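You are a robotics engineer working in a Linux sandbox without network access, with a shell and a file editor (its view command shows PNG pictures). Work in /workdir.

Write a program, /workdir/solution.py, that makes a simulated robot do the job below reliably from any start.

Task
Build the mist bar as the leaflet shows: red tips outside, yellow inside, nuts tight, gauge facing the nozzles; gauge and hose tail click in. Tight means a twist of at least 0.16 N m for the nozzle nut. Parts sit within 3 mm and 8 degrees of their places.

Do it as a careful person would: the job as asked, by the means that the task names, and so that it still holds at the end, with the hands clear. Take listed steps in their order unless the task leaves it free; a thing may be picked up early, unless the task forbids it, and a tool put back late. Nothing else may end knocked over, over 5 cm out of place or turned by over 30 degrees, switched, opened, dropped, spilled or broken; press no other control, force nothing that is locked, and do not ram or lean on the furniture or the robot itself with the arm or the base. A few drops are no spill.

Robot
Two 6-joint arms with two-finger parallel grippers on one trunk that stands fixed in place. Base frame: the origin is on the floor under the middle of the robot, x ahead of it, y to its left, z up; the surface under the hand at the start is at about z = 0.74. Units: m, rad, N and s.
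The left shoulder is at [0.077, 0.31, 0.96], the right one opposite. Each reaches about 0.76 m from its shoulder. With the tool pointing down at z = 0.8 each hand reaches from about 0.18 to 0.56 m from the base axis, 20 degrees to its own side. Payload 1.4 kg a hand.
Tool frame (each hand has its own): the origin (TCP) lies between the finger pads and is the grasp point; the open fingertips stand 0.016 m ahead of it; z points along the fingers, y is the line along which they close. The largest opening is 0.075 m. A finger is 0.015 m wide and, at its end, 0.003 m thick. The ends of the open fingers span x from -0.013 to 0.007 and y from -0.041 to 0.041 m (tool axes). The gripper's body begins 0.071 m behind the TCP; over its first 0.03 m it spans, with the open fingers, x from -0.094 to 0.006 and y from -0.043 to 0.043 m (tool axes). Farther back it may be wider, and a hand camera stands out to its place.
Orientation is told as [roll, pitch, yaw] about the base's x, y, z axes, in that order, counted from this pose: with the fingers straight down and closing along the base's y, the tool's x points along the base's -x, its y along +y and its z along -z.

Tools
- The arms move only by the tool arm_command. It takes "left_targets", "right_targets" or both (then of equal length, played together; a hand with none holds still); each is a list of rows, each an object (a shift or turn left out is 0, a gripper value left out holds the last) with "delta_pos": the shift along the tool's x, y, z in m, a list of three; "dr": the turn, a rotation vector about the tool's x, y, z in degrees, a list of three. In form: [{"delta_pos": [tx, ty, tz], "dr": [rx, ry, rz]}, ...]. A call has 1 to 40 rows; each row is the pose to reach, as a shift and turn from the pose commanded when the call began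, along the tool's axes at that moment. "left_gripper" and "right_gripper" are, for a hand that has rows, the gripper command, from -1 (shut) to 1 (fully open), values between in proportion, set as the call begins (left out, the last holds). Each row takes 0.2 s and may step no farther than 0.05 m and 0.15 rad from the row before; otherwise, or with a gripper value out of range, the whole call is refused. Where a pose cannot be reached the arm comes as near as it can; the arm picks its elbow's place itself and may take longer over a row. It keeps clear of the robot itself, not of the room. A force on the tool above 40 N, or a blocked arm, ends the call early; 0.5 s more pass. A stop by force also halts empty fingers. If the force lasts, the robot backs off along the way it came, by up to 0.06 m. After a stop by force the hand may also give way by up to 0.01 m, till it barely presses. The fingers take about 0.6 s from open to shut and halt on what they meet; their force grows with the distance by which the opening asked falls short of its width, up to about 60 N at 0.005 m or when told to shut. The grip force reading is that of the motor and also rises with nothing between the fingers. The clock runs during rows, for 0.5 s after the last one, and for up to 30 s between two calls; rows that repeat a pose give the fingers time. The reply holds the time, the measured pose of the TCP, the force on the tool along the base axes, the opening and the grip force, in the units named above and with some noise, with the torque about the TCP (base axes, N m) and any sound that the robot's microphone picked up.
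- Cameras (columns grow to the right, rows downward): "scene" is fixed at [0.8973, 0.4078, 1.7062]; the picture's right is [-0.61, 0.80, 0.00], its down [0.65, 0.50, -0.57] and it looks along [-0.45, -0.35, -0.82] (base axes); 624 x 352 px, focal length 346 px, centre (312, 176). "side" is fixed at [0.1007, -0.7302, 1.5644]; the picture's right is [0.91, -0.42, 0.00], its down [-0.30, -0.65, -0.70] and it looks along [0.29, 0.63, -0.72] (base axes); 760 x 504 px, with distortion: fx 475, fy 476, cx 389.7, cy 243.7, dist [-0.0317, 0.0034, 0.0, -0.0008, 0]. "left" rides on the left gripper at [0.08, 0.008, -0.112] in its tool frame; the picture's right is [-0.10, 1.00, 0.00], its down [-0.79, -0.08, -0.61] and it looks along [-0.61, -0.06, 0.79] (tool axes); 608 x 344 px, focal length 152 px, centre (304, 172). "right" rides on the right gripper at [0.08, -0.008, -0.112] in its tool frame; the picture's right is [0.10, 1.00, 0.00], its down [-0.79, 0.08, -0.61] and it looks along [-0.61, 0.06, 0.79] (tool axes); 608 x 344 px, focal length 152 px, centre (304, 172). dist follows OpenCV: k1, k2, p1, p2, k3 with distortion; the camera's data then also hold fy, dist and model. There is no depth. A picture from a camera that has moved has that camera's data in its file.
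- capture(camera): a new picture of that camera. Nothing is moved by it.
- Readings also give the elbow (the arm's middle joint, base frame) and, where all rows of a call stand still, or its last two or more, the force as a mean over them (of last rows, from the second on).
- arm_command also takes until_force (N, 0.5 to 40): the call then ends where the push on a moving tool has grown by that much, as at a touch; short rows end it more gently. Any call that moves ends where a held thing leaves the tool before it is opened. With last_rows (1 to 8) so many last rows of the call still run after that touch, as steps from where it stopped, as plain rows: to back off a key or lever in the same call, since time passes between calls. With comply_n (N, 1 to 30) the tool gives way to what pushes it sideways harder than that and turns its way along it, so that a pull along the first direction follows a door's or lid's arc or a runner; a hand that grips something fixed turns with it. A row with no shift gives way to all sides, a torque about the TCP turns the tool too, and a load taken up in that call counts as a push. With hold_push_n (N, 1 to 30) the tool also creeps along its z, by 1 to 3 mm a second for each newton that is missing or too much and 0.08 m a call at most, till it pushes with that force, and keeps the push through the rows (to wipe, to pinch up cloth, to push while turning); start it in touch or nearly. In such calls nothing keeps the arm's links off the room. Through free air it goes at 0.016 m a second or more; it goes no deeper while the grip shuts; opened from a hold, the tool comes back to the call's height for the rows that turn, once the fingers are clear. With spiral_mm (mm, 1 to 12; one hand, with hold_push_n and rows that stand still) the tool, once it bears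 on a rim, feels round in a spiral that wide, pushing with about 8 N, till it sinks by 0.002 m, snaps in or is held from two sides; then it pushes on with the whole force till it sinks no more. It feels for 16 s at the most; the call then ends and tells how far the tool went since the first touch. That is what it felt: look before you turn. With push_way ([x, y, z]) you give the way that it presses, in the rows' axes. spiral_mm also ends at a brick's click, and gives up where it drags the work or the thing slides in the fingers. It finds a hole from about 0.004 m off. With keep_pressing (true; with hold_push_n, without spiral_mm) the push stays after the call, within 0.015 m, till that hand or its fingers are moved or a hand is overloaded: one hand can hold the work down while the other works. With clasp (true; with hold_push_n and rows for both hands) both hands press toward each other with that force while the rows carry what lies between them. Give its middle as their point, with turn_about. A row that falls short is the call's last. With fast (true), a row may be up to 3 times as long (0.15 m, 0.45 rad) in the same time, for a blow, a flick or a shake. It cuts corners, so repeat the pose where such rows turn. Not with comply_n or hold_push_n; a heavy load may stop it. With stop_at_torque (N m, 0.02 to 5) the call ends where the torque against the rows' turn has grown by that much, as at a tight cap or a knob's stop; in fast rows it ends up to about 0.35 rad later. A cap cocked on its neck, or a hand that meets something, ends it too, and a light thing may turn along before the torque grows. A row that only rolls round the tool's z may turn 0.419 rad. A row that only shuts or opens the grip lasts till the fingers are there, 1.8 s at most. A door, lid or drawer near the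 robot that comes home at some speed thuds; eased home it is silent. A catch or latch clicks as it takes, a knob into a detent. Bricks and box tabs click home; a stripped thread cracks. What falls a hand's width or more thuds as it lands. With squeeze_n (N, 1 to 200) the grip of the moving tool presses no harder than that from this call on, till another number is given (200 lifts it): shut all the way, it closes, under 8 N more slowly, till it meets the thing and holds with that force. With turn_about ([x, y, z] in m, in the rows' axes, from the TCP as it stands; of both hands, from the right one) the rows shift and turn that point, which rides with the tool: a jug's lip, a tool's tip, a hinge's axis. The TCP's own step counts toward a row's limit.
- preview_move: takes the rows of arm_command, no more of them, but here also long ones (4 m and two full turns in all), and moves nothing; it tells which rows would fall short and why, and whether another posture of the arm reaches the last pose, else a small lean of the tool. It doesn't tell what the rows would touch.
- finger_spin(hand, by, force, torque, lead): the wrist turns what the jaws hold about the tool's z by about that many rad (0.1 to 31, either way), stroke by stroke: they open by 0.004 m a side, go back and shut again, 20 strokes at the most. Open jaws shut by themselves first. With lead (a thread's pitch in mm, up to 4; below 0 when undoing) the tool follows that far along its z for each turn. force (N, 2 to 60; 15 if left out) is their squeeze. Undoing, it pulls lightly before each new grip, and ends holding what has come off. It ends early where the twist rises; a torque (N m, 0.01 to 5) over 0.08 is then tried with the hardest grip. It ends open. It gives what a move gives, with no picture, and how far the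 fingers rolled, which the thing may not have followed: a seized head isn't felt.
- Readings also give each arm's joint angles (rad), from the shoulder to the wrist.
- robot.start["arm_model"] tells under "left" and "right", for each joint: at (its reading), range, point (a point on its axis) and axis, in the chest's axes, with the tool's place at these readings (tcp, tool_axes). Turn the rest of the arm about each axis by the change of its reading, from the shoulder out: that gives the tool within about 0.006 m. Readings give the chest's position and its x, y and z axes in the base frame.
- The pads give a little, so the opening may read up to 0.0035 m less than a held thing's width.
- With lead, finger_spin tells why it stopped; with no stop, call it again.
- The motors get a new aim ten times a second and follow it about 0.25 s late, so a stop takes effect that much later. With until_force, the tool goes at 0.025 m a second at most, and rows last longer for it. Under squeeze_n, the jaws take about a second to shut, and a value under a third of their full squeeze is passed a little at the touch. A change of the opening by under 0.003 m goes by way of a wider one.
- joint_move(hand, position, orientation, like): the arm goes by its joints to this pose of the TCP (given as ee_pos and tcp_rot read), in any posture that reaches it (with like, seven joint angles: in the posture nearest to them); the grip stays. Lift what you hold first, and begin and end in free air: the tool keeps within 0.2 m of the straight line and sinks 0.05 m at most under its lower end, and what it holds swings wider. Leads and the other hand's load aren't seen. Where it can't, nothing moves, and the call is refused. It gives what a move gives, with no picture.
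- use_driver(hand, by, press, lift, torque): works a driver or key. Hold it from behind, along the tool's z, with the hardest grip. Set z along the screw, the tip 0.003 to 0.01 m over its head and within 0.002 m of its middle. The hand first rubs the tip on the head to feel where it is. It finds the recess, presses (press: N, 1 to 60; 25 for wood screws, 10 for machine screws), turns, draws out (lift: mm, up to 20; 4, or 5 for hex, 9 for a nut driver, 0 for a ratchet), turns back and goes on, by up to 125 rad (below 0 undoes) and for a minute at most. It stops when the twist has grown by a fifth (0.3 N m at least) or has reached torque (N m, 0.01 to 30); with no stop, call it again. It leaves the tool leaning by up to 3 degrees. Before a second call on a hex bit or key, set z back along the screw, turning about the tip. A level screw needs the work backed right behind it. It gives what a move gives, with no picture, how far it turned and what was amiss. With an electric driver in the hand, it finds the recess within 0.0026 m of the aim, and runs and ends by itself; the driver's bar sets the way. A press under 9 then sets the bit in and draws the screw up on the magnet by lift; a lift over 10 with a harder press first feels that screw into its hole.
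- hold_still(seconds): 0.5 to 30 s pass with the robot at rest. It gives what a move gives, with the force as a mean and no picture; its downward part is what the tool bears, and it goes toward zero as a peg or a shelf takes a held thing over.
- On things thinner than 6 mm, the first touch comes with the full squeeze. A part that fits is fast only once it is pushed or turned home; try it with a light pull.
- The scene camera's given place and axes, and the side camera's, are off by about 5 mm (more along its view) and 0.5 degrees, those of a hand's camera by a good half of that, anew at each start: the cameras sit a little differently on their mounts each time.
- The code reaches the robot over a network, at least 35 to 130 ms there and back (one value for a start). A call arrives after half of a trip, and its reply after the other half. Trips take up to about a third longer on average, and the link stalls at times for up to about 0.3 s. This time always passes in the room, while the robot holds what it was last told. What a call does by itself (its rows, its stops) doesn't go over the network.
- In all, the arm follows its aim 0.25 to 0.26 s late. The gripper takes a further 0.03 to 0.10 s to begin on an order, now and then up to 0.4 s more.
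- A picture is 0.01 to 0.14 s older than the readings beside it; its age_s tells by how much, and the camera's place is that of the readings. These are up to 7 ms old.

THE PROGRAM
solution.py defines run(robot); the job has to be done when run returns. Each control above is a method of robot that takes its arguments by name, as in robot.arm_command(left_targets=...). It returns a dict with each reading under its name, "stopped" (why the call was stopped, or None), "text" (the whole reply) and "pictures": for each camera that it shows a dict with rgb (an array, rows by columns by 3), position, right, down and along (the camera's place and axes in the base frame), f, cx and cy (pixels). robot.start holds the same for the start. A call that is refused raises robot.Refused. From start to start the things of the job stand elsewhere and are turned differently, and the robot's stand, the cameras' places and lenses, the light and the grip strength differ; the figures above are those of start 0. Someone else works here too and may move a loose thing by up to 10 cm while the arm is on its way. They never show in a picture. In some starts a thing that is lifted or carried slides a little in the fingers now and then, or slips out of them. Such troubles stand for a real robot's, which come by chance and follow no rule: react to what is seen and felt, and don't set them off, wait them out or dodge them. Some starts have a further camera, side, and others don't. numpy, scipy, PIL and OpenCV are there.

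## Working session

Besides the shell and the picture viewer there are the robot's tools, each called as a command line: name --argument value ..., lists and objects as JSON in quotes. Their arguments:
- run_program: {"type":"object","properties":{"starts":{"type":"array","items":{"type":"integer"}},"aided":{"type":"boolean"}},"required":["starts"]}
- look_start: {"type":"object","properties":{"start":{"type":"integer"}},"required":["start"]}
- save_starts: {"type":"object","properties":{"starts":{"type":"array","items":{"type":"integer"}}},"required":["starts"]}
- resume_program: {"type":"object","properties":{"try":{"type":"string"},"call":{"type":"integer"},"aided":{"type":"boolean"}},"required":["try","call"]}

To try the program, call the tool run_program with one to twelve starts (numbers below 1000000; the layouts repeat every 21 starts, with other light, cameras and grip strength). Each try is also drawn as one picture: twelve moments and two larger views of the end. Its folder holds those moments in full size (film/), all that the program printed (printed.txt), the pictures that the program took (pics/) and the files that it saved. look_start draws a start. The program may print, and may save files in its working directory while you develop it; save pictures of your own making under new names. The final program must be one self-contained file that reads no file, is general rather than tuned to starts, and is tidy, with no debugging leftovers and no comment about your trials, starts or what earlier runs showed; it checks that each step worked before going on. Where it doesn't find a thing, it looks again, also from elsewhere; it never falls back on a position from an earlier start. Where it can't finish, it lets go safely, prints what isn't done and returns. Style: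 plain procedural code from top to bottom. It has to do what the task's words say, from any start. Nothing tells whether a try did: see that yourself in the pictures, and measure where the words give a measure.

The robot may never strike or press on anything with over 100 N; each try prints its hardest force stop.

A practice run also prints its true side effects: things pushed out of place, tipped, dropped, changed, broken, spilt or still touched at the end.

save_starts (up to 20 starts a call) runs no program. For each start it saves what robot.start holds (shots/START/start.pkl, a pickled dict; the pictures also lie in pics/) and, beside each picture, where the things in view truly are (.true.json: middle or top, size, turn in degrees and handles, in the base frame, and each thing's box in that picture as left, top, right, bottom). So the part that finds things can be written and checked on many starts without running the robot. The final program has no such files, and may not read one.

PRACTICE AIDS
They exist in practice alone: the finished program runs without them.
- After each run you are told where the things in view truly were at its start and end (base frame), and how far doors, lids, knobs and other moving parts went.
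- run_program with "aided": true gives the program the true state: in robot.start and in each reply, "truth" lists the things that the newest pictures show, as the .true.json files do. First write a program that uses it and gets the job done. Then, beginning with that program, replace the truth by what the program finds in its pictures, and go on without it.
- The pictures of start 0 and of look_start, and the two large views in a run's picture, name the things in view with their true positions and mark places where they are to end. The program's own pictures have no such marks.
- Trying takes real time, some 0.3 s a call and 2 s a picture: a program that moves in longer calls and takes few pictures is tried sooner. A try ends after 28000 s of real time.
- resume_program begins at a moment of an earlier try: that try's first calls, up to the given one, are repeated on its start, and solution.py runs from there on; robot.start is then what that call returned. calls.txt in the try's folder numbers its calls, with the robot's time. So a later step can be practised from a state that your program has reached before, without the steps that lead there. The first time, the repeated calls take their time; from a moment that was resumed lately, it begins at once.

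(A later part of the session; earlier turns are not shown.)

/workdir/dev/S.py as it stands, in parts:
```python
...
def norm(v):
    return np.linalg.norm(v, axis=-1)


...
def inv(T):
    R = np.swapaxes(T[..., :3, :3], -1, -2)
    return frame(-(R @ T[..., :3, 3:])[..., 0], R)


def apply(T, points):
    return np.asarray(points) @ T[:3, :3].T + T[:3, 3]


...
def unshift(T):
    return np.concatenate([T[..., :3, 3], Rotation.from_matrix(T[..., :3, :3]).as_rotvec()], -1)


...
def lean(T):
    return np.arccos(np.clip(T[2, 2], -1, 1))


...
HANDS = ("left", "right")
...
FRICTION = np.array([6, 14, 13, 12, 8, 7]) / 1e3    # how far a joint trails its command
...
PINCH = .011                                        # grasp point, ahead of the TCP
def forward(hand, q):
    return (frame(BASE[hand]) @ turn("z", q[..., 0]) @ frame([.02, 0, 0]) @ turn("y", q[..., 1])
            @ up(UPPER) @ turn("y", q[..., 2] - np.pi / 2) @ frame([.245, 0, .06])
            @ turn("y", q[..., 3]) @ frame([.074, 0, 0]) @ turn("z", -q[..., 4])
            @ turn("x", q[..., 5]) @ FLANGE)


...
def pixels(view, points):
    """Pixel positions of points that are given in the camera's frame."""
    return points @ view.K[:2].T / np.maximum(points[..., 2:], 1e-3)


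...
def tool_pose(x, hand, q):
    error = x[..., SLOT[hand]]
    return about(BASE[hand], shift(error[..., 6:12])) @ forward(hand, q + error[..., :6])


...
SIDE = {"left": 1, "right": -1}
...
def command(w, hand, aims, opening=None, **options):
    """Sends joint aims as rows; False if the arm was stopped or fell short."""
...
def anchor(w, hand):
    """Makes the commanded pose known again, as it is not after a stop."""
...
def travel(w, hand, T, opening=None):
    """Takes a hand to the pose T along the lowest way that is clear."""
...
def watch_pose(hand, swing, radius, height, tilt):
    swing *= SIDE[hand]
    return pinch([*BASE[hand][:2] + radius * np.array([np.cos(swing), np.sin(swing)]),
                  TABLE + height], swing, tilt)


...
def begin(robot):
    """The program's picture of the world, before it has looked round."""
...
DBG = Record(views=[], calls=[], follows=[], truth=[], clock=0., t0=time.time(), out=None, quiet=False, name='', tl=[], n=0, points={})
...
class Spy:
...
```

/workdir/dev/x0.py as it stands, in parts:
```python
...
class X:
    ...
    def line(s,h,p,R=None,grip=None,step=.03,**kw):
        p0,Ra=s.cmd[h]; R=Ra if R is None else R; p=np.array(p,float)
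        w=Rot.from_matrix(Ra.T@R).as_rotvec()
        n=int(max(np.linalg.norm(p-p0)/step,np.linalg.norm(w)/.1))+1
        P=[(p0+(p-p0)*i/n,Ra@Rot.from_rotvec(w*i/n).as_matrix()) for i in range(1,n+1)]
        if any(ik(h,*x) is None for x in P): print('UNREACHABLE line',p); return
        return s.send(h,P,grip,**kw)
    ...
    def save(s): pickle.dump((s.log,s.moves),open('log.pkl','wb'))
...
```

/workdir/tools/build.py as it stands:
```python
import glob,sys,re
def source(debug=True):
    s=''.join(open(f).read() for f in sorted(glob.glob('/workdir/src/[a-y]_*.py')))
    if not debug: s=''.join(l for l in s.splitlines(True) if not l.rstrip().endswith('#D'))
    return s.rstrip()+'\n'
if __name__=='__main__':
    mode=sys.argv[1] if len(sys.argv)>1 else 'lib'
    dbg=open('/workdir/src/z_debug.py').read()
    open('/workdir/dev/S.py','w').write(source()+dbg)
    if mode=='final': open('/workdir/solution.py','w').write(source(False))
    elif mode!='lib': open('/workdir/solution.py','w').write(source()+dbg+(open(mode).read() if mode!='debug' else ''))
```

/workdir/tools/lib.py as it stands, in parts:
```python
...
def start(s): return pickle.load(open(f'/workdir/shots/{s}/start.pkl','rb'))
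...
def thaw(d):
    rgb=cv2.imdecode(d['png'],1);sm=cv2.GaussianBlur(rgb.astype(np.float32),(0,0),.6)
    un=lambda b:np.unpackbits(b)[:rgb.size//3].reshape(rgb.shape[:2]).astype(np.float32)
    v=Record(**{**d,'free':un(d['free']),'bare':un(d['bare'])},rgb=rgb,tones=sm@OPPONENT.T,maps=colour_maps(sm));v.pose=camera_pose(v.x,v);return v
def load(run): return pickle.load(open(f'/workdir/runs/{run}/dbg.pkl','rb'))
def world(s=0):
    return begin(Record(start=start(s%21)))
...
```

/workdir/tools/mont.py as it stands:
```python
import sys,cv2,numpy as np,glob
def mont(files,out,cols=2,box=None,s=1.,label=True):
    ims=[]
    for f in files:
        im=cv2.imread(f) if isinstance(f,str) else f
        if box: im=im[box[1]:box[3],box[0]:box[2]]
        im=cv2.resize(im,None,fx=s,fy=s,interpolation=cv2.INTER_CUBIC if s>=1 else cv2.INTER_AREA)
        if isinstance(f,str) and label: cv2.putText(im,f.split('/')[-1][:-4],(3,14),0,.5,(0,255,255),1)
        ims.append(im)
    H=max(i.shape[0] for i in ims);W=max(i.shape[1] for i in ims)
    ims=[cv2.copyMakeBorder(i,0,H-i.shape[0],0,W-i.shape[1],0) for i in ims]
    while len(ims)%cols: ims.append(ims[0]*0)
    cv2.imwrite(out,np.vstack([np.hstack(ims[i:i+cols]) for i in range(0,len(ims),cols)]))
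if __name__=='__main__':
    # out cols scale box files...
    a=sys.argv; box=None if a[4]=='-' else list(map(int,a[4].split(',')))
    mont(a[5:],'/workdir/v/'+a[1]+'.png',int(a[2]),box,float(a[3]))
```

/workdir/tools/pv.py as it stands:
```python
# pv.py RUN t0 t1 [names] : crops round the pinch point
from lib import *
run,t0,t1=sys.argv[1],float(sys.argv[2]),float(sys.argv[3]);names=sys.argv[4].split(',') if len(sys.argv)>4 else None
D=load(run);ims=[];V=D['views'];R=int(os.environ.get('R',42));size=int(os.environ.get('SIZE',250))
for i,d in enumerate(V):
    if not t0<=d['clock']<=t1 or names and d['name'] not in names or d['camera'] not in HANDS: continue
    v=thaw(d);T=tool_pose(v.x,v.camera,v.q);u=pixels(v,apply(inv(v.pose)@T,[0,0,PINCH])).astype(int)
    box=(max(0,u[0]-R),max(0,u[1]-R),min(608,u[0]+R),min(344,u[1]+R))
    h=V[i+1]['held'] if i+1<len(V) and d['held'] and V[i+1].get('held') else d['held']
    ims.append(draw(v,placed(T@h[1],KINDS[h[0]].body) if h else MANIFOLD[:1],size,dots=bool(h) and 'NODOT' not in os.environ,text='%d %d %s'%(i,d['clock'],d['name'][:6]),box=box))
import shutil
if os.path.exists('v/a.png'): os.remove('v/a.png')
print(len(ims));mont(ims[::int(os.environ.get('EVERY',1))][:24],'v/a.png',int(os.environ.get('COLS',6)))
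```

```bash
cd /workdir; ls runs/007_start1; for r in 007_start1 007_start3; do cut -c1-200 runs/$r/out.txt | head -16; echo; done;  W=140 tools/g 015_start15 317 410 "take|refine|cal |!" xx | head -70
```

```text
calls.txt
film
film.png
i00_pre.png
i01_held.png
i02_up.png
i03_over.png
i04_over.png
i05_over.png
i06_over.png
i07_over.png
i08_over.png
i09_in.png
i10_done.png
i11_pre.png
i12_held.png
i13_up.png
i14_over.png
i15_over.png
i16_over.png
i17_over.png
i18_over.png
i19_in.png
i20_done.png
i21_pre.png
i22_held.png
i23_up.png
i24_over.png
i25_in.png
i26_nut.png
i27_done.png
log.pkl
out.txt
pics
printed.txt
solution.py
pick strainer [0.523 0.243 0.763] [[-2.9, -0.5, -0.9], [-1.1, -1.2, -0.5], [-1.4, 2.0, -0.5], [-1.9, -1.2, -1.0]] (0.016, 30.2) [([0.523, 0.242, 0.764], -77.0, 1)] [([0.525, 0.242, 0.838], -77.0, 2)] 
   ! None {'the left tool went since the first touch': [-0.0001, 0.0009, -0.0003]}
strainer (0, 3) [[-0.6, -2.2, -2.0], [-1.8, -0.1, -4.0], [0.3, -0.1, -3.3]] [([0.511, 0.028, 0.826], -77.0, 2)] -> [([0.513, 0.026, 0.825], -77.0, 4)] [-4.6, 1.1, 6.3] 17.6
   ! stopped in row 2 (left hand): it sank and bears again, or is held from two sides; the commanded pose is now the measured one {'the left tool went since the first touch': [0.0003, 0.001, -0.0202]}
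strainer (0, -3) [[0.7, -0.2, -1.0], [-1.9, 1.2, -2.2], [-1.8, 0.7, -2.8], [-0.2, 0.7, -2.9], [-0.1, 0.2, -2.7]] [([0.51, 0.022, 0.826], -77.0, 2)] -> [([0.511, 0.024, 0.804], -76.0, 2)] [0.1, -0.2, 0
   ! None {'the left tool went since the first touch': [-0.0009, 0.0001, -0.0003]}
strainer (3, 0) [[1.2, -0.4, 1.5], [-2.5, 2.3, -4.0], [-1.0, 1.0, -5.2], [0.5, -0.7, -4.6], [-1.3, 1.6, -5.5]] [([0.511, 0.025, 0.824], -77.0, 2)] -> [([0.512, 0.024, 0.804], -77.0, 1)] [1.7, -2.0, 4.
   ! stopped in row 2 (left hand): it sank and bears again, or is held from two sides; the commanded pose is now the measured one {'the left tool went since the first touch': [0.0035, -0.0021, -0.0219
strainer (-3, 0) [[0.1, -1.0, -2.9], [0.6, 0.1, -2.7], [-0.2, 0.3, -3.1]] [([0.507, 0.026, 0.826], -77.0, 2)] -> [([0.511, 0.024, 0.804], -77.0, 1)] [0.5, 0.3, 0.4] 7.0
   ! None {'the left tool went since the first touch': [-0.0009, 0.0, -0.0003]}
strainer (2, 2) [[0.3, -1.0, -6.5], [0.4, -0.4, -7.0], [0.8, -0.6, -7.0], [0.9, -0.4, -7.7], [0.7, -0.7, -7.8]] [([0.512, 0.025, 0.821], -77.0, 1)] -> [([0.512, 0.024, 0.804], -77.0, 1)] [1.7, -2.5, 3
   ! None {'the left tool went since the first touch': [-0.0009, 0.0001, -0.0003]}
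strainer (0, 0) [[-1.1, 0.7, -0.3], [-1.2, 0.7, -0.4], [-1.4, 0.6, -1.6], [0.2, 0.3, -2.5]] [([0.51, 0.026, 0.827], -77.0, 2)] -> [([0.512, 0.024, 0.804], -77.0, 1)] [-0.7, 0.7, 5.7] 19.0
released [([0.512, 0.024, 0.804], -77.0, 0)]
pick red [0.445 0.417 0.757] [[-0.0, -0.5, 0.3], [-4.5, -0.0, -2.6], [-2.1, -1.5, -1.7], [0.3, 1.0, -0.9]] (0.0105, 30.3) [([0.446, 0.418, 0.757], -7.0, 0)] [([0.442, 0.417, 0.84], -7.0, 1)] [0.4383 0
   ! None {'the left tool went since the first touch': [0.0013, -0.0005, -0.0039]}

pick strainer [0.437 0.27  0.763] [[-0.6, -2.2, -1.3], [0.6, 1.0, 0.9], [0.5, -1.7, 1.5], [0.2, 0.2, 0.1]] (0.0159, 32.5) [([0.436, 0.268, 0.764], 161.0, 1)] [([0.434, 0.268, 0.837], 161.0, 1)] [0.432
strainer (0, 3) [[-0.6, -1.2, -0.6], [-2.3, 0.6, -3.6], [0.2, 0.2, -2.9]] [([0.492, 0.004, 0.826], 160.0, 0)] -> [([0.495, 0.002, 0.825], 161.0, 4)] [ 4.7 -4.4  1.7] [([0.497, 0.001, 0.819], 162.0, 6)
strainer (0, -3) [[-0.2, -0.2, -1.6]] [([0.491, 0.0, 0.827], 162.0, 7)] -> [([0.491, -0.001, 0.826], 162.0, 8)] [ 2.  -0.1  8.1] [([0.493, -0.001, 0.825], 162.0, 7)] [0.0, 0.4, 3.8]
strainer (3, 0) [[0.4, 0.8, 4.0], [-0.0, 0.4, 3.8]] [([0.493, 0.001, 0.832], 162.0, 8)] -> [([0.494, 0.0, 0.825], 162.0, 7)] [ 2.4 -0.4  6.7] [([0.497, 0.001, 0.823], 162.0, 7)] [-0.2, -0.7, 0.9]
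strainer (-3, 0) [[0.9, -0.9, 2.7], [-3.5, 2.4, -3.1], [-2.2, 2.0, -2.9], [-2.4, 1.3, -2.7], [-2.1, 1.6, -2.7]] [([0.485, 0.004, 0.826], 162.0, 9)] -> [([0.485, 0.004, 0.826], 162.0, 9)] [ 2.7 -2.5  9
strainer (2, 2) [[2.9, -2.2, 5.9], [-1.3, 1.9, 2.1], [1.8, -1.1, 3.0], [-1.0, 1.0, 2.2], [-0.0, -0.0, 2.3]] [([0.491, 0.002, 0.831], 162.0, 8)] -> [([0.495, 0.0, 0.826], 162.0, 7)] [ 3.7 -1.3  7. ] [(
strainer (0, 0) [[2.2, -2.1, 3.8], [-1.9, 2.1, 0.7], [0.2, -0.9, 1.4], [-0.8, 1.0, 1.0], [1.6, -1.0, 2.1]] [([0.492, 0.001, 0.83], 162.0, 8)] -> [([0.492, 0.001, 0.825], 163.0, 12)] [ 3.1 -1.4  8.3] [
released [([0.591, -0.022, 0.753], -85.0, 113)]
pick red [0.38  0.053 0.749] [[0.2, 0.0, 3.6], [-0.2, 0.8, 0.2], [-0.2, 0.3, 0.4], [0.2, 0.5, 0.3]] (0.0105, 29.9) [([0.38, 0.053, 0.749], 19.0, 0)] [([0.379, 0.053, 0.843], 19.0, 0)] [0.3769 0.0571 0
red (0, 3) [[-0.2, -0.2, 1.4]] [([0.494, 0.0, 0.831], 19.0, 0)] -> [([0.494, 0.001, 0.818], 19.0, 0)] [ 0.  -0.   0.1] [([0.495, 0.002, 0.819], 19.0, 0)] [1.0, -0.3, 0.4]
red (0, -3) [[0.3, -0.8, -0.1], [-1.3, 1.2, -2.2], [-0.5, -0.0, -3.2], [1.2, 1.0, -2.7], [-0.1, 0.1, -3.3]] [([0.495, -0.004, 0.825], 19.0, 0)] -> [([0.495, -0.004, 0.819], 19.0, 0)] [ 2.  -0.1 -0.1] 
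red (3, 0) [[0.4, -0.3, 1.6], [-0.7, -0.4, 0.4], [-0.3, 0.1, -1.3]] [([0.497, -0.002, 0.828], 19.0, 0)] -> [([0.497, -0.001, 0.82], 19.0, 0)] [-1.1  0.9 -3.8] [([0.497, 0.0, 0.815], 19.0, 0)] [0.2, 0.
red (-3, 0) [[-0.4, 2.6, -9.6], [-1.1, 0.8, -9.5], [-0.5, 0.2, -9.9], [0.6, -1.0, -9.1], [-0.1, -0.3, -9.6]] [([0.493, -0.001, 0.819], 19.0, 0)] -> [([0.494, -0.001, 0.818], 19.0, 0)] [ 1.2  0.6 -1.8]
red (0, 0) [[-1.7, 3.3, -6.8], [-0.5, 1.6, -6.1], [-0.5, 1.1, -6.2], [-1.5, -0.4, -6.2], [1.8, -0.1, -5.2]] [([0.496, -0.002, 0.823], 19.0, 0)] -> [([0.495, -0.001, 0.819], 20.0, 0)] [-0.2  2.  -1.8] 
released [([0.494, 0.0, 0.815], 20.0, 0)]
pick nut [ 0.362 -0.257  0.751] [[-2.6, -0.8, -1.5], [-0.8, -1.9, -1.7], [1.3, -0.1, 0.6], [-0.4, -0.8, -0.4]] (0.0279, 32.1) [([0.36, -0.254, 0.751], -91.0, 0)] [([0.359, -0.254, 0.845], -90.0, 0)] [

 317 cal left 0.57 883 [-1.3 1.6 1.5 3.1 -0.2 3.6] chi 6
 330 cal right none
 334 cal right none
 339 cal right none
 339 refine strainer 0.50 0.00 [0.1 0.1 -0.]
 339 refine strainer 0.01 0.00 [0. -0. 0.2]
 339 take 0 [5.2 3.8 -4.] err [5.3 -0.5 2.9] tilt 0 yaw -155.0
 345 cal right none
 349 cal right none
 352 cal right none
 355 cal right none
 360 cal right 0.46 469 [1.7 2.4 1.3 3.1 -1. 3.4] chi 7
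 360 refine strainer 0.35 0.00 [0.1 0.5 2.1]
 360 take 0 [0.1 1.3 -21.9] err [-1.2 0.1 2.8] tilt 0 yaw -155.0
 375 cal left none
 378 cal left none
 384 cal left 0.44 437 [-0.2 -1.7 1.3 -4.5 -2.6 -10.] chi 7
 384 refine strainer 0.77 0.00 [0.1 0.1 -0.1]
 384 refine strainer 0.00 0.00 [0. 0. 0.]
 384 take 0 [0. -1.2 -16.9] err [-0.1 -0.3 1.9] tilt 0 yaw -155.0
 392 cal left none
 396 cal left none
 404 cal left 0.53 328 [-0.6 -1.1 1.8 3.8 1.4 -1.8] chi 10
 404 refine strainer 0.77 0.00 [0. -0. -0.3]
 404 refine strainer 0.00 0.00 [0. 0. 0.]
 404 take 0 [3.7 -1.6 -5.1] err [0.6 -0.3 2.3] tilt 0 yaw -155.0
```

```bash
cd /workdir; rm -f v/a.png; NODOT=1 R=70 SIZE=300 COLS=5 python tools/pv.py 015_start15 330 440 take
```

```text
5
```

View /workdir/v/a.png

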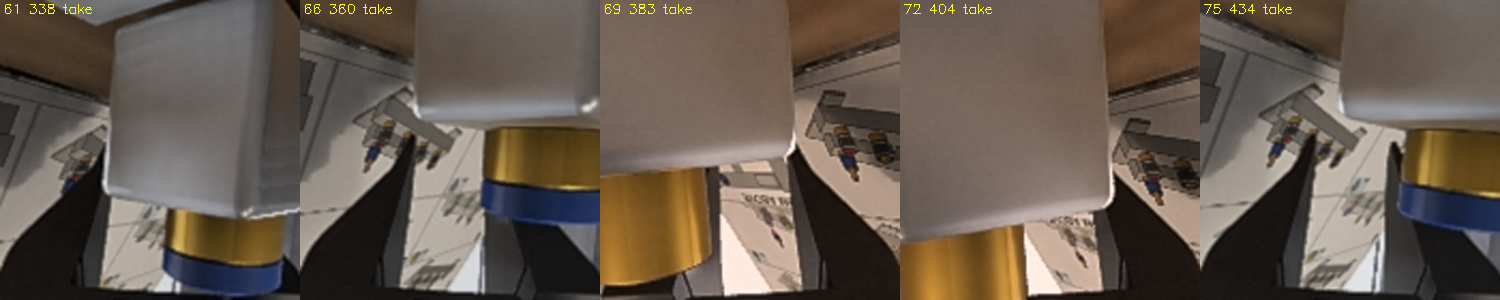

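```bash
cd /workdir; cat > tools/q18.py <<'E'
from lib import *
D=load('015_start1');V=[d for d in D['views'] if 565<d['clock']<755 and d['held']]
G={0:[],1:[]}
for d in V:
    v=thaw(d);T=tool_pose(v.x,v.camera,v.q);c=apply(T@d['held'][1],[0,0,.009])
    t=min([t for t in d['truth'] if 'yellow' in t['name']],key=lambda t:norm(t['centre']-c))
    print(t['tilt'],t['yaw'],t['size'],round(np.degrees(lean(T@d['held'][1])),1),end=' | ')
    u=pixels(v,apply(inv(v.pose)@T,[0,0,PINCH])).astype(int) if not G[0] and not G[1] else u
    G[int(t['tilt']>3)].append(v.rgb[u[1]-16:u[1]+16,u[0]-16:u[0]+16,::-1].astype(np.float32))
print(t)
a,b=(np.mean(G[k],0) for k in (0,1))
cv2.imwrite('v/a.png',cv2.resize(np.hstack([a*1.5,b*1.5,128+4*(a-b)]),None,fx=14,fy=14,interpolation=cv2.INTER_CUBIC))
E
rm -f v/a.png; python tools/q18.py | cut -c1-1800
```

```text
1 -40.0 [0.017, 0.017, 0.018] 0.2 | 1 -40.0 [0.017, 0.017, 0.018] 0.3 | 7 -40.0 [0.017, 0.017, 0.018] 0.3 | 0 -40.0 [0.017, 0.017, 0.018] 0.4 | 0 -40.0 [0.017, 0.017, 0.018] 0.4 | 5 -40.0 [0.017, 0.017, 0.018] 0.5 | 7 -40.0 [0.017, 0.017, 0.018] 0.5 | 5 -40.0 [0.017, 0.017, 0.018] 0.4 | 6 -40.0 [0.017, 0.017, 0.018] 0.2 | 6 -40.0 [0.017, 0.017, 0.018] 0.2 | 6 -40.0 [0.017, 0.017, 0.018] 0.4 | 1 -40.0 [0.017, 0.017, 0.018] 0.3 | 6 -41.0 [0.017, 0.017, 0.018] 0.2 | 6 -40.0 [0.017, 0.017, 0.018] 1.7 | 6 -40.0 [0.017, 0.017, 0.018] 0.3 | 7 -40.0 [0.017, 0.017, 0.018] 0.6 | 7 -41.0 [0.017, 0.017, 0.018] 0.3 | 7 -41.0 [0.017, 0.017, 0.018] 0.8 | 1 -41.0 [0.017, 0.017, 0.018] 0.1 | 0 -41.0 [0.017, 0.017, 0.018] 6.1 | 7 -41.0 [0.017, 0.017, 0.018] 0.2 | 7 -41.0 [0.017, 0.017, 0.018] 7.5 | 1 -41.0 [0.017, 0.017, 0.018] 0.2 | 7 -41.0 [0.017, 0.017, 0.018] 0.3 | 8 -41.0 [0.017, 0.017, 0.018] 1.3 | 6 -41.0 [0.017, 0.017, 0.018] 0.2 | 6 -41.0 [0.017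, 0.017, 0.018] 0.1 | 1 -41.0 [0.017, 0.017, 0.018] 0.1 | 5 -41.0 [0.017, 0.017, 0.018] 0.2 | 5 -41.0 [0.017, 0.017, 0.018] 1.6 | 1 -41.0 [0.017, 0.017, 0.018] 0.3 | 5 -41.0 [0.017, 0.017, 0.018] 0.7 | 6 -41.0 [0.017, 0.017, 0.018] 0.4 | 4 -41.0 [0.017, 0.017, 0.018] 0.2 | 4 -41.0 [0.017, 0.017, 0.018] 2.0 | 5 -41.0 [0.017, 0.017, 0.018] 0.3 | 6 -41.0 [0.017, 0.017, 0.018] 0.3 | 6 -41.0 [0.017, 0.017, 0.018] 0.3 | 6 -41.0 [0.017, 0.017, 0.018] 0.2 | 6 -41.0 [0.017, 0.017, 0.018] 0.6 | 4 -42.0 [0.017, 0.017, 0.018] 0.3 | 4 -41.0 [0.017, 0.017, 0.018] 5.3 | 5 -41.0 [0.017, 0.017, 0.018] 0.1 | 6 -41.0 [0.017, 0.017, 0.018] 0.1 | 6 -41.0 [0.017, 0.017, 0.018] 0.0 | 7 -42.0 [0.017, 0.017, 0.018] 0.3 | 6 -41.0 [0.017, 0.017, 0.018] 0.0 | 7 -41.0 [0.017, 0.017, 0.018] 0.4 | {'name': 'yellow spray tip', 'centre': [0.518, 0.019, 0.828], 'size': [0[ WARN:0@1.901] global loadsave.cpp:1063 imwrite_ Unsupported depth image for selected encoder is fallbacked to CV_8U.
```

View /workdir/v/a.png

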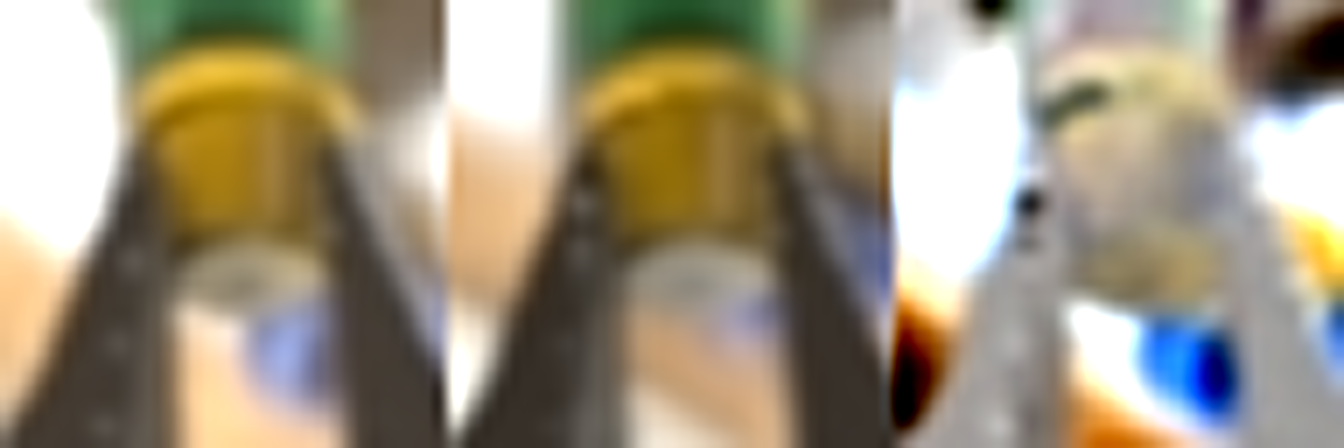

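```bash
cd /workdir; cat dev/m_fric.py; cat > dev/m_nudge.py <<'E'

def run(robot):
    robot = Spy(robot); w = begin(robot); rnd = np.random.default_rng(1); R = []
    for hand, r, tilt in (('left', .45, .35), ('right', .6, .7)):
        arm = w.arm[hand]; anchor(w, hand)
        T = watch_pose(hand, .3, r, .14, tilt); travel(w, hand, T, .01); q0 = arm.q.copy()
        for k in range(70):
            need = q0 - arm.q + rnd.uniform(-1, 1, 6) * [0, .005, 0, .008, .011, 0]
            use = np.array([0, 1, 0, 1, 1, 0]) * (rnd.random(6) < .7)
            before, mode = arm.q.copy(), k % 3
            aim = arm.q + use * (need + np.sign(need) * FRICTION)
            command(w, hand, [[aim], [aim - use * need * .5, aim], [aim - use * need * .5, aim - use * need * .15, aim, aim]][mode])
            R.append((hand == 'left', mode, *before, *aim, *arm.q, *use, DBG.clock))
    np.save('nudge.npy', np.array(R))
E
python tools/build.py dev/m_nudge.py
```

```text
def run(robot):
    w = begin(Spy(robot)); rng = np.random.default_rng(0); h = 'right'; arm = w.arm[h]
    try:
        for hand in HANDS: park(w, hand)
        travel(w, h, watch_pose(h, .4, .48, .13, .6), .02); q0 = arm.q; sg = np.array([1, -1, -1, 1, 1, 1]) / 1e3
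        Pr = dict(s60=[60, 60, 0], s30=[60, 60, 30, 0], s15=[60, 60, 45, 30, 15, 0], s8=[60, 60, 40, 32, 24, 16, 8, 0], s4=[60, 60, 36, 28, 20, 16, 12, 8, 4, 0], ease=[60, 60, 40, 26, 16, 9, 4, 1.5, 0],
                  dither=[40, -30, 24, -19, 15, -12, 9, -7, 5, -3, 0], s15w=[60, 60, 45, 30, 15, 0, 0, 0, 0])
        for name, p in Pr.items():
            L = []
            for i in range(12):
                q = q0 + rng.uniform(-1, 1, 6) * (.004 if i < 6 else .08)
                command(w, h, [q + a * sg for a in p]); L.append((q - arm.q) * 1e3)
            L = np.array(L); print(name, 'mean', L.mean(0).round(1), 'near', L[1:6].std(0).round(1), 'far', L[6:].std(0).round(1))
        for step in (1, 2.5):
            command(w, h, [q0 + a * sg for a in Pr['s8']]); Q = [arm.q]
            for i in range(1, 15): command(w, h, [q0 - i * step * sg]); Q.append(arm.q)
            print('creep', step); print((np.diff(Q, axis=0) / -sg).T.round(1))
    except Exception: traceback.print_exc(file=sys.stdout)
    dump()
```

run_program --starts '[1,3,14]' --aided true

```text
start 1: the program ran to its end; ended at 157 s after 145 calls; force stops 0; side effects: none; picture: runs/016_start1/film.png
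truly, at the start (base frame, m): mist bar manifold middle [0.534, 0.052, 0.775], turned -93.0 degrees; nozzle strainer middle [0.395, 0.543, 0.755], turned -61.0 degrees; red spray tip middle [0.445, 0.417, 0.757], turned -7.0 degrees; nozzle strainer middle [0.578, 0.26, 0.763], turned 131.0 degrees; yellow spray tip middle [0.402, 0.451, 0.757], turned 14.0 degrees; nozzle strainer middle [0.523, 0.243, 0.763], turned -77.0 degrees; yellow spray tip middle [0.389, 0.34, 0.757], turned -7.0 degrees; nozzle strainer middle [0.492, 0.433, 0.763], turned -41.0 degrees; red spray tip middle [0.727, 0.132, 0.749], turned 2.0 degrees; nozzle nut middle [0.454, -0.225, 0.759], turned -9.0 degrees; nozzle nut middle [0.383, -0.211, 0.751], turned 9.0 degrees; nozzle nut middle [0.703, -0.246, 0.759], turned 134.0 degrees; nozzle nut middle [0.441, -0.428, 0.751], turned 46.0 degrees; pressure gauge middle [0.654, 0.421, 0.787], turned -16.0 degrees; hose tail middle [0.404, -0.112, 0.768], turned -42.0 degrees; white parts board middle [0.522, 0.358, 0.75], turned -93.0 degrees
truly, at the end (base frame, m): mist bar manifold middle [0.534, 0.052, 0.775], turned -93.0 degrees; nozzle strainer middle [0.395, 0.543, 0.755], turned -61.0 degrees; red spray tip middle [0.445, 0.417, 0.757], turned -7.0 degrees; nozzle strainer middle [0.578, 0.26, 0.763], turned 131.0 degrees; yellow spray tip middle [0.402, 0.451, 0.757], turned 14.0 degrees; nozzle strainer middle [0.523, 0.243, 0.763], turned -77.0 degrees; yellow spray tip middle [0.389, 0.34, 0.757], turned -7.0 degrees; nozzle strainer middle [0.492, 0.433, 0.763], turned -41.0 degrees; red spray tip middle [0.727, 0.132, 0.749], turned 2.0 degrees; nozzle nut middle [0.454, -0.225, 0.759], turned -9.0 degrees; nozzle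 nut middle [0.383, -0.211, 0.751], turned 9.0 degrees; nozzle nut middle [0.703, -0.246, 0.759], turned 134.0 degrees; nozzle nut middle [0.441, -0.428, 0.751], turned 46.0 degrees; pressure gauge middle [0.654, 0.421, 0.787], turned -16.0 degrees; hose tail middle [0.404, -0.112, 0.768], turned -42.0 degrees; white fittings board middle [0.586, -0.239, 0.749], turned -91.0 degrees

start 3: the program ran to its end; ended at 168 s after 145 calls; force stops 0; side effects: none; picture: runs/016_start3/film.png
truly, at the start (base frame, m): mist bar manifold middle [0.518, 0.088, 0.775], turned -90.0 degrees; nozzle strainer middle [0.621, 0.11, 0.755], turned -16.0 degrees; red spray tip middle [0.38, 0.053, 0.749], turned 19.0 degrees; nozzle strainer middle [0.437, 0.27, 0.763], turned 160.0 degrees; yellow spray tip middle [0.356, 0.287, 0.747], turned -88.0 degrees; nozzle strainer middle [0.622, 0.053, 0.755], turned 54.0 degrees; yellow spray tip middle [0.504, 0.309, 0.757], turned 169.0 degrees; nozzle strainer middle [0.338, 0.267, 0.755], turned -109.0 degrees; red spray tip middle [0.604, 0.399, 0.757], turned -27.0 degrees; nozzle nut middle [0.513, -0.143, 0.759], turned 18.0 degrees; nozzle nut middle [0.555, -0.276, 0.759], turned -103.0 degrees; nozzle nut middle [0.404, -0.343, 0.751], turned -174.0 degrees; nozzle nut middle [0.362, -0.257, 0.751], turned -92.0 degrees; pressure gauge middle [0.632, 0.293, 0.787], turned -38.0 degrees; hose tail middle [0.477, -0.405, 0.768], turned -151.0 degrees; white fittings board middle [0.532, -0.187, 0.749], turned -92.0 degrees
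truly, at the end (base frame, m): mist bar manifold middle [0.518, 0.088, 0.775], turned -90.0 degrees; nozzle strainer middle [0.621, 0.11, 0.755], turned -16.0 degrees; red spray tip middle [0.38, 0.053, 0.749], turned 19.0 degrees; nozzle strainer middle [0.437, 0.27, 0.763], turned 160.0 degrees; yellow spray tip middle [0.356, 0.287, 0.747], turned -88.0 degrees; nozzle strainer middle [0.622, 0.053, 0.755], turned 54.0 degrees; yellow spray tip middle [0.504, 0.309, 0.757], turned 169.0 degrees; nozzle strainer middle [0.338, 0.267, 0.755], turned -109.0 degrees; red spray tip middle [0.604, 0.399, 0.757], turned -27.0 degrees; nozzle nut middle [0.513, -0.143, 0.759], turned 18.0 degrees; nozzle nut middle [0.555, -0.276, 0.759], turned -103.0 degrees; nozzle nut middle [0.404, -0.343, 0.751], turned -174.0 degrees; nozzle nut middle [0.362, -0.257, 0.751], turned -92.0 degrees; pressure gauge middle [0.632, 0.293, 0.787], turned -38.0 degrees; hose tail middle [0.477, -0.405, 0.768], turned -151.0 degrees; white fittings board middle [0.532, -0.187, 0.749], turned -92.0 degrees

start 14: the program ran to its end; ended at 167 s after 145 calls; force stops 0; side effects: none; picture: runs/016_start14/film.png
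truly, at the start (base frame, m): mist bar manifold middle [0.625, -0.002, 0.775], turned 101.0 degrees; nozzle strainer middle [0.616, 0.449, 0.755], turned 122.0 degrees; red spray tip middle [0.552, 0.235, 0.757], turned -147.0 degrees; nozzle strainer middle [0.489, -0.003, 0.755], turned 31.0 degrees; yellow spray tip middle [0.424, -0.066, 0.749], turned -169.0 degrees; nozzle strainer middle [0.395, 0.274, 0.755], turned 178.0 degrees; yellow spray tip middle [0.476, 0.332, 0.757], turned -88.0 degrees; nozzle strainer middle [0.627, 0.377, 0.763], turned -85.0 degrees; red spray tip middle [0.703, 0.158, 0.757], turned 141.0 degrees; nozzle nut middle [0.401, -0.402, 0.751], turned -179.0 degrees; nozzle nut middle [0.561, -0.35, 0.759], turned -88.0 degrees; nozzle nut middle [0.402, -0.355, 0.751], turned 74.0 degrees; nozzle nut middle [0.493, -0.09, 0.751], turned -63.0 degrees; pressure gauge middle [0.422, 0.449, 0.779], turned -44.0 degrees; hose tail middle [0.69, -0.25, 0.776], turned 20.0 degrees; white fittings board middle [0.576, -0.31, 0.749], turned -92.0 degrees
truly, at the end (base frame, m): mist bar manifold middle [0.625, -0.002, 0.775], turned 101.0 degrees; nozzle strainer middle [0.616, 0.449, 0.755], turned 122.0 degrees; red spray tip middle [0.552, 0.235, 0.757], turned -147.0 degrees; nozzle strainer middle [0.489, -0.003, 0.755], turned 31.0 degrees; yellow spray tip middle [0.424, -0.066, 0.749], turned -169.0 degrees; nozzle strainer middle [0.395, 0.274, 0.755], turned 178.0 degrees; yellow spray tip middle [0.476, 0.332, 0.757], turned -88.0 degrees; nozzle strainer middle [0.627, 0.377, 0.763], turned -85.0 degrees; red spray tip middle [0.703, 0.158, 0.757], turned 141.0 degrees; nozzle nut middle [0.401, -0.402, 0.751], turned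 -179.0 degrees; nozzle nut middle [0.561, -0.35, 0.759], turned -88.0 degrees; nozzle nut middle [0.402, -0.355, 0.751], turned 74.0 degrees; nozzle nut middle [0.493, -0.09, 0.751], turned -63.0 degrees; pressure gauge middle [0.422, 0.449, 0.779], turned -44.0 degrees; hose tail middle [0.69, -0.25, 0.776], turned 20.0 degrees; white fittings board middle [0.576, -0.31, 0.749], turned -92.0 degrees
```

```bash
cd /workdir; cat > tools/q19.py <<'E'
from lib import *
im=np.full((900,1500,3),255,np.uint8)
for si,s in enumerate((1,3,14)):
    R=np.load(f'runs/016_start{s}/nudge.npy');b,a,q,u=R[:,2:8],R[:,8:14],R[:,14:20],R[:,20:26]
    for h in (1,0):
        m=R[:,0]==h
        print(s,h,'unused moved rms',np.array([np.sqrt(np.mean(((q-b)[m&(u[:,j]==0),j])**2))*1e3 for j in range(6)]).round(2))
    for c,j in enumerate((1,3,4)):
        cx,cy=250+500*c,150+300*si
        cv2.line(im,(cx-240,cy),(cx+240,cy),(0,0,0));cv2.line(im,(cx,cy-140),(cx,cy+140),(0,0,0))
        for t in range(-30,31,10): cv2.line(im,(cx+7*t,cy-4),(cx+7*t,cy+4),(0,0,0))
        for k in range(len(R)):
            cv2.circle(im,(int(cx+7e3*(a-b)[k,j]),int(cy-7e3*(q-b)[k,j])),3,[(255,0,0),(0,160,0),(0,0,255)][int(R[k,1])],-1 if R[k,0] else 1)
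cv2.imwrite('v/a.png',im)
E
rm -f v/a.png; python tools/q19.py
```

```text
1 1 unused moved rms [1.07 1.13 1.88 1.73 1.37 0.91]
1 0 unused moved rms [1.05 0.86 2.54 3.26 1.62 0.96]
3 1 unused moved rms [1.13 0.66 1.42 1.46 1.44 1.09]
3 0 unused moved rms [1.03 1.17 3.04 2.69 1.82 0.93]
14 1 unused moved rms [1.14 0.81 1.92 2.11 1.32 0.82]
14 0 unused moved rms [1.05 0.73 3.13 3.73 1.48 0.8 ]
```

View /workdir/v/a.png

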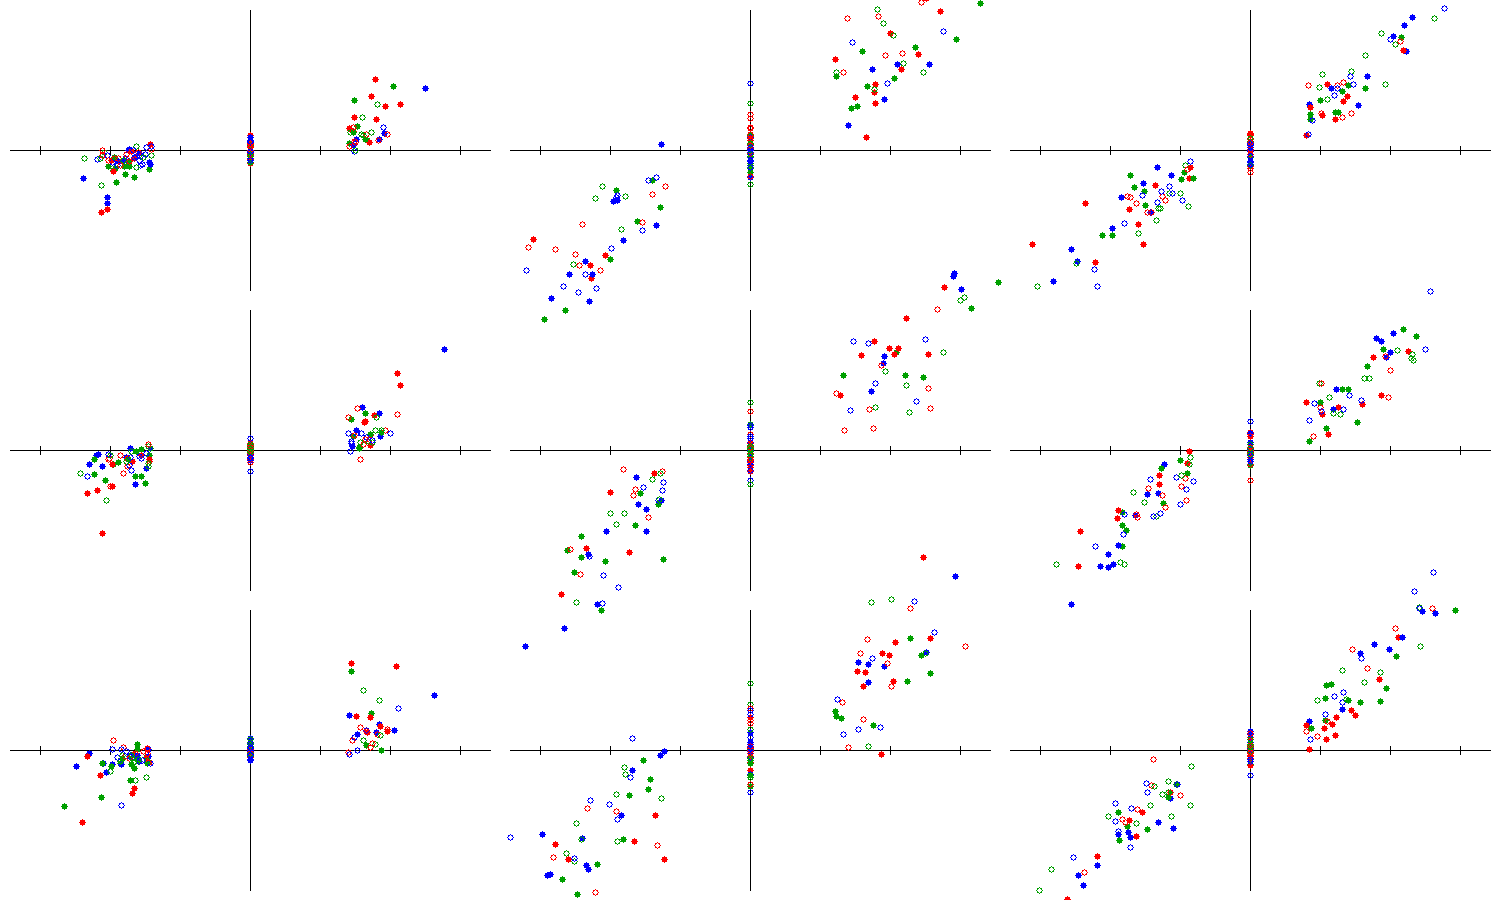

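```bash
cd /workdir; cat > tools/q20.py <<'E'
from lib import *
for s in (1,3,14):
    R=np.load(f'runs/016_start{s}/nudge.npy');b,a,q,u=R[:,2:8],R[:,8:14],R[:,14:20],R[:,20:26]
    for k in np.flatnonzero(u.sum(1)==0):
        h=HANDS[int(1-R[k,0])];print(s,k,((q-b)[k]*1e3).round(1),(unshift(inv(forward(h,b[k]))@forward(h,q[k]))*1e3).round(1),'prev',((a-b)[k-1]*1e3).round(0))
    d=(q-b)[:70];print('autocorr',[round(np.corrcoef(d[1:,j],d[:-1,j])[0,1],2) for j in (0,2,5)]);print(((q[:30,0]-q[0,0])*1e3).round(1))
D=load('015_start14');C=D['calls'];t=np.array([c['clock'] for c in C]);E=[]
for v in D['views']:
    if v['camera'] in HANDS:
        c=C[np.searchsorted(t,v['clock']-1e-6)-1]
        if c['hand']==v['camera']: E.append(np.r_[v['q']-c['q'],unshift(inv(forward(c['hand'],c['q']))@forward(c['hand'],v['q']))])
E=np.array(E)*1e3;print(len(E),np.median(np.abs(E),0)*1.48)
E
python tools/q20.py
```

```text
1 19 [-0.6 -0.1  0.9 -0.6  0.9 -0.6] [ 0.2 -0.5  0.1  1.1  0.2  0. ] prev [  0. -20.   0.   0. -28.   0.]
1 31 [ 0.1  0.5 -0.6 -3.2 -1.   0.1] [-0.9  0.2  0.2 -1.1 -3.3  0. ] prev [  0. -20.   0. -18.  17.   0.]
1 38 [ 0.5 -0.6  1.  -1.1  2.1  0.5] [-0.  -0.1 -0.   2.  -0.7 -0. ] prev [ 0.  0.  0.  0. -8.  0.]
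1 48 [-2.9  1.7 -2.3  1.  -1.6  0.9] [-0.3 -1.   0.2 -0.7  0.4  3.7] prev [ 0.  0.  0. 18.  0.  0.]
1 54 [-1.6 -1.3  0.5 -1.1 -1.8  0.4] [-0.3 -0.4 -0.3 -1.4 -1.8  1.9] prev [ 0. 15.  0. 12. 14.  0.]
1 70 [ 0.9 -0.7 -0.6  0.9  0.6  0.6] [-0.3  0.4 -0.4  0.  -0.3 -0. ] prev [ 0.  0.  0. 17. 23.  0.]
1 104 [ 0.4 -0.9  3.2 -0.6  1.1  0.2] [ 0.8  0.1  0.1  0.9  1.7 -0.1] prev [  0. -17.   0. -19.  -9.   0.]
autocorr [np.float64(-0.13), np.float64(-0.07), np.float64(-0.53)]
[0.  1.3 0.9 2.3 2.4 2.5 3.7 2.6 0.6 2.7 1.5 1.9 3.6 5.  2.8 2.3 2.8 4.  5.1 4.5 5.1 5.4 5.5 4.5 4.9 4.1 3.6 1.4 1.4 1.3]
3 19 [ 0.1  0.2  1.3 -1.4  0.2  0.1] [ 0.2  0.   0.3  0.1  0.1 -0. ] prev [  0. -22.   0.   0. -20.   0.]
3 31 [ 0.4 -1.2  0.6 -1.4 -0.4 -1.5] [-0.4  0.2 -0.3 -0.5 -2.  -1.8] prev [  0. -23.   0. -20.  20.   0.]
3 38 [ 0.2  0.1  0.5 -0.5  2.5  2. ] [ 0.1 -0.2  0.2  2.4  0.1  1.8] prev [  0.   0.   0.   0. -12.   0.]
3 48 [-0.9 -0.1  0.1 -0.  -0.2 -0.8] [ 0.  -0.4 -0.   0.1  0.   0. ] prev [ 0.  0.  0. 18.  0.  0.]
3 54 [ 0.9  0.5  0.7 -1.  -1.4 -1. ] [ 0.1  0.6  0.4 -1.6  0.2 -1.8] prev [  0. -17.   0.  22.  11.   0.]
3 70 [ 2.7 -1.5 -0.7  1.   4.1  2.8] [-0.7  1.1 -0.7  2.4 -1.2  0.7] prev [ 0.  0.  0. 29. 19.  0.]
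3 104 [ 0.5 -0.1 -1.4 -0.9  0.2  0.4] [-0.9  0.3 -0.2 -0.1 -2.4 -0. ] prev [  0.  14.   0. -15.   9.   0.]
autocorr [np.float64(-0.13), np.float64(-0.45), np.float64(-0.41)]
[ 0.   0.3 -0.   0.4  1.   1.   2.5  0.3  1.5  0.1 -1.5 -0.2 -0.4  1.2  0.9  1.3  0.6  1.   0.7  0.8  0.8  1.3  0.2  0.1 -1.2  1.8  3.   0.7 -0.4 -0.7]
14 19 [-0.6  1.1  0.1 -0.1 -0.2 -0.6] [ 0.2 -0.3  0.4  0.   1.1  0. ] prev [  0. -20.   0.   0. -25.   0.]
14 31 [-1.1 -0.8  2.5 -5.2 -2.  -0. ] [-0.5 -0.1  0.3 -1.6 -3.5  1. ] prev [  0. -18.   0. -18.  18.   0.]
14 38 [-1.2  0.3 -0.4  0.2  0.4  0.7] [-0.  -0.5  0.   0.7  0.1  1.8] prev [  0.   0.   0.   0. -10.   0.]
14 48 [-0.3 -0.1 -0.6  0.5 -0.1 -0.2] [-0.1 -0.1 -0.2  0.  -0.1  0. ] prev [  0.   0.   0. -12.   0.   0.]
14 54 [ 0.2 -0.2 -0.9  1.1 -0.   0.2] [-0.1  0.1 -0.3 -0.1  0.  -0. ] prev [  0.  19.   0. -14.  15.   0.]
14 70 [ 0.7 -0.8 -0.2  1.1  1.6  2. ] [-0.2  0.3 -0.4  1.1  0.   1.4] prev [ 0.  0.  0. 25. 25.  0.]
14 104 [ 0.5 -0.5  1.7 -1.5  0.4  0.3] [ 0.2  0.2  0.1  0.2 -0.2 -0. ] prev [  0.  14.   0.  19. -10.   0.]
autocorr [np.float64(-0.09), np.float64(-0.14), np.float64(-0.25)]
[ 0.  -0.2 -1.4 -0.6 -1.6 -1.4  0.9  1.5 -0.3 -1.5 -2.1 -1.7 -1.3 -2.3 -1.7 -1.8 -1.4  0.1  0.5 -0.1 -1.4 -2.  -2.7 -2.4 -3.6 -2.9 -2.8 -3.7 -3.2 -3.5]
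316 [ 3.6977 17.2656 60.2402 78.3569  7.0261  5.9503 11.924   2.2995  7.6476  8.0686 14.6934  7.8392]
```

```bash
cd /workdir; cat > tools/q20.py <<'E'
from lib import *
D=load('015_start14');C=D['calls'];t=np.array([c['clock'] for c in C]);E=[]
for v in D['views']:
    if v['camera'] in HANDS:
        c=C[np.searchsorted(t,v['clock']+1e-6)-1]
        if c['hand']==v['camera']: E.append(np.r_[v['q']-c['q'],unshift(inv(forward(c['hand'],c['q']))@forward(c['hand'],v['q']))])
E=np.array(E)*1e3;print(len(E),np.median(np.abs(E),0)*1.48,'\n',np.median(E,0))
s=start(0);print({k:v for k,v in s.items() if k.startswith('left')});print({k:v for k,v in s['pictures']['left'].items() if k!='rgb'});print(s['arm_model']['left'] if 0 else '')
E=[]
for i in range(21):
    s=start(i);w=world(i)
    for h in HANDS:
        q = np.array(s[h + "_joint angles"])[[0, 1, 3, 4, 5, 6]] - [0, 0, 0, 0, np.pi / 2, 0]; q[[0, 4, 5]] *= -SIDE[h]
        E.append(np.r_[unshift(inv(forward(h,q))@w.arm[h].told),w.arm[h].q-q])
E=np.array(E)*1e3;print(E.mean(0),'\n',E.std(0))
E
python tools/q20.py; head -5 runs/016_start1/calls.txt | cut -c1-400
```

```text
330 [0.4889 1.8924 2.6015 0.9616 1.3386 1.4408 0.4753 0.355  0.4869 1.4883 1.4254 1.4062] 
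 [-0.0847 -0.0443  0.848   0.2738  0.8965  0.0524  0.2674 -0.2382 -0.0189  1.0036  0.5804 -0.3083]
{'left_ee_pos': [0.2734, 0.4552, 0.9757], 'left_tcp_rot': [0.012, -0.002, 0.005], 'left_ft_force': [-0.5, 0.8, -0.5], 'left_torque': [-0.01, 0.04, 0.02], 'left_finger_gap': 0.075, 'left_finger_force': 0.1, 'left_joint angles': [-0.538, 0.099, 0.0, 1.737, 1.297, 1.581, -0.532], 'left_elbow': [0.1002, 0.324, 1.2229]}
{'position': array([0.1935, 0.461 , 1.0861]), 'right': array([0.0936, 0.9955, 0.0139]), 'down': array([ 0.7869, -0.0826,  0.6114]), 'along': array([ 0.6098, -0.0463, -0.7911]), 'f': 152.1, 'cx': 304.0, 'cy': 172.0, 'age_s': 0.028}

[ 0.0169  0.0712 -0.1414 -0.0767 -0.104  -0.1113  0.2031 -0.1233 -0.3804  0.3363 -0.0494  0.0912] 
 [0.2905 0.174  0.2418 0.8527 1.396  1.0118 0.5785 0.8823 0.8256 0.7796 0.7585 0.6634]
1 0.8 s joint_move
2 4.8 s arm_command
3 5.6 s arm_command
4 6.5 s arm_command
5 7.9 s arm_command
```

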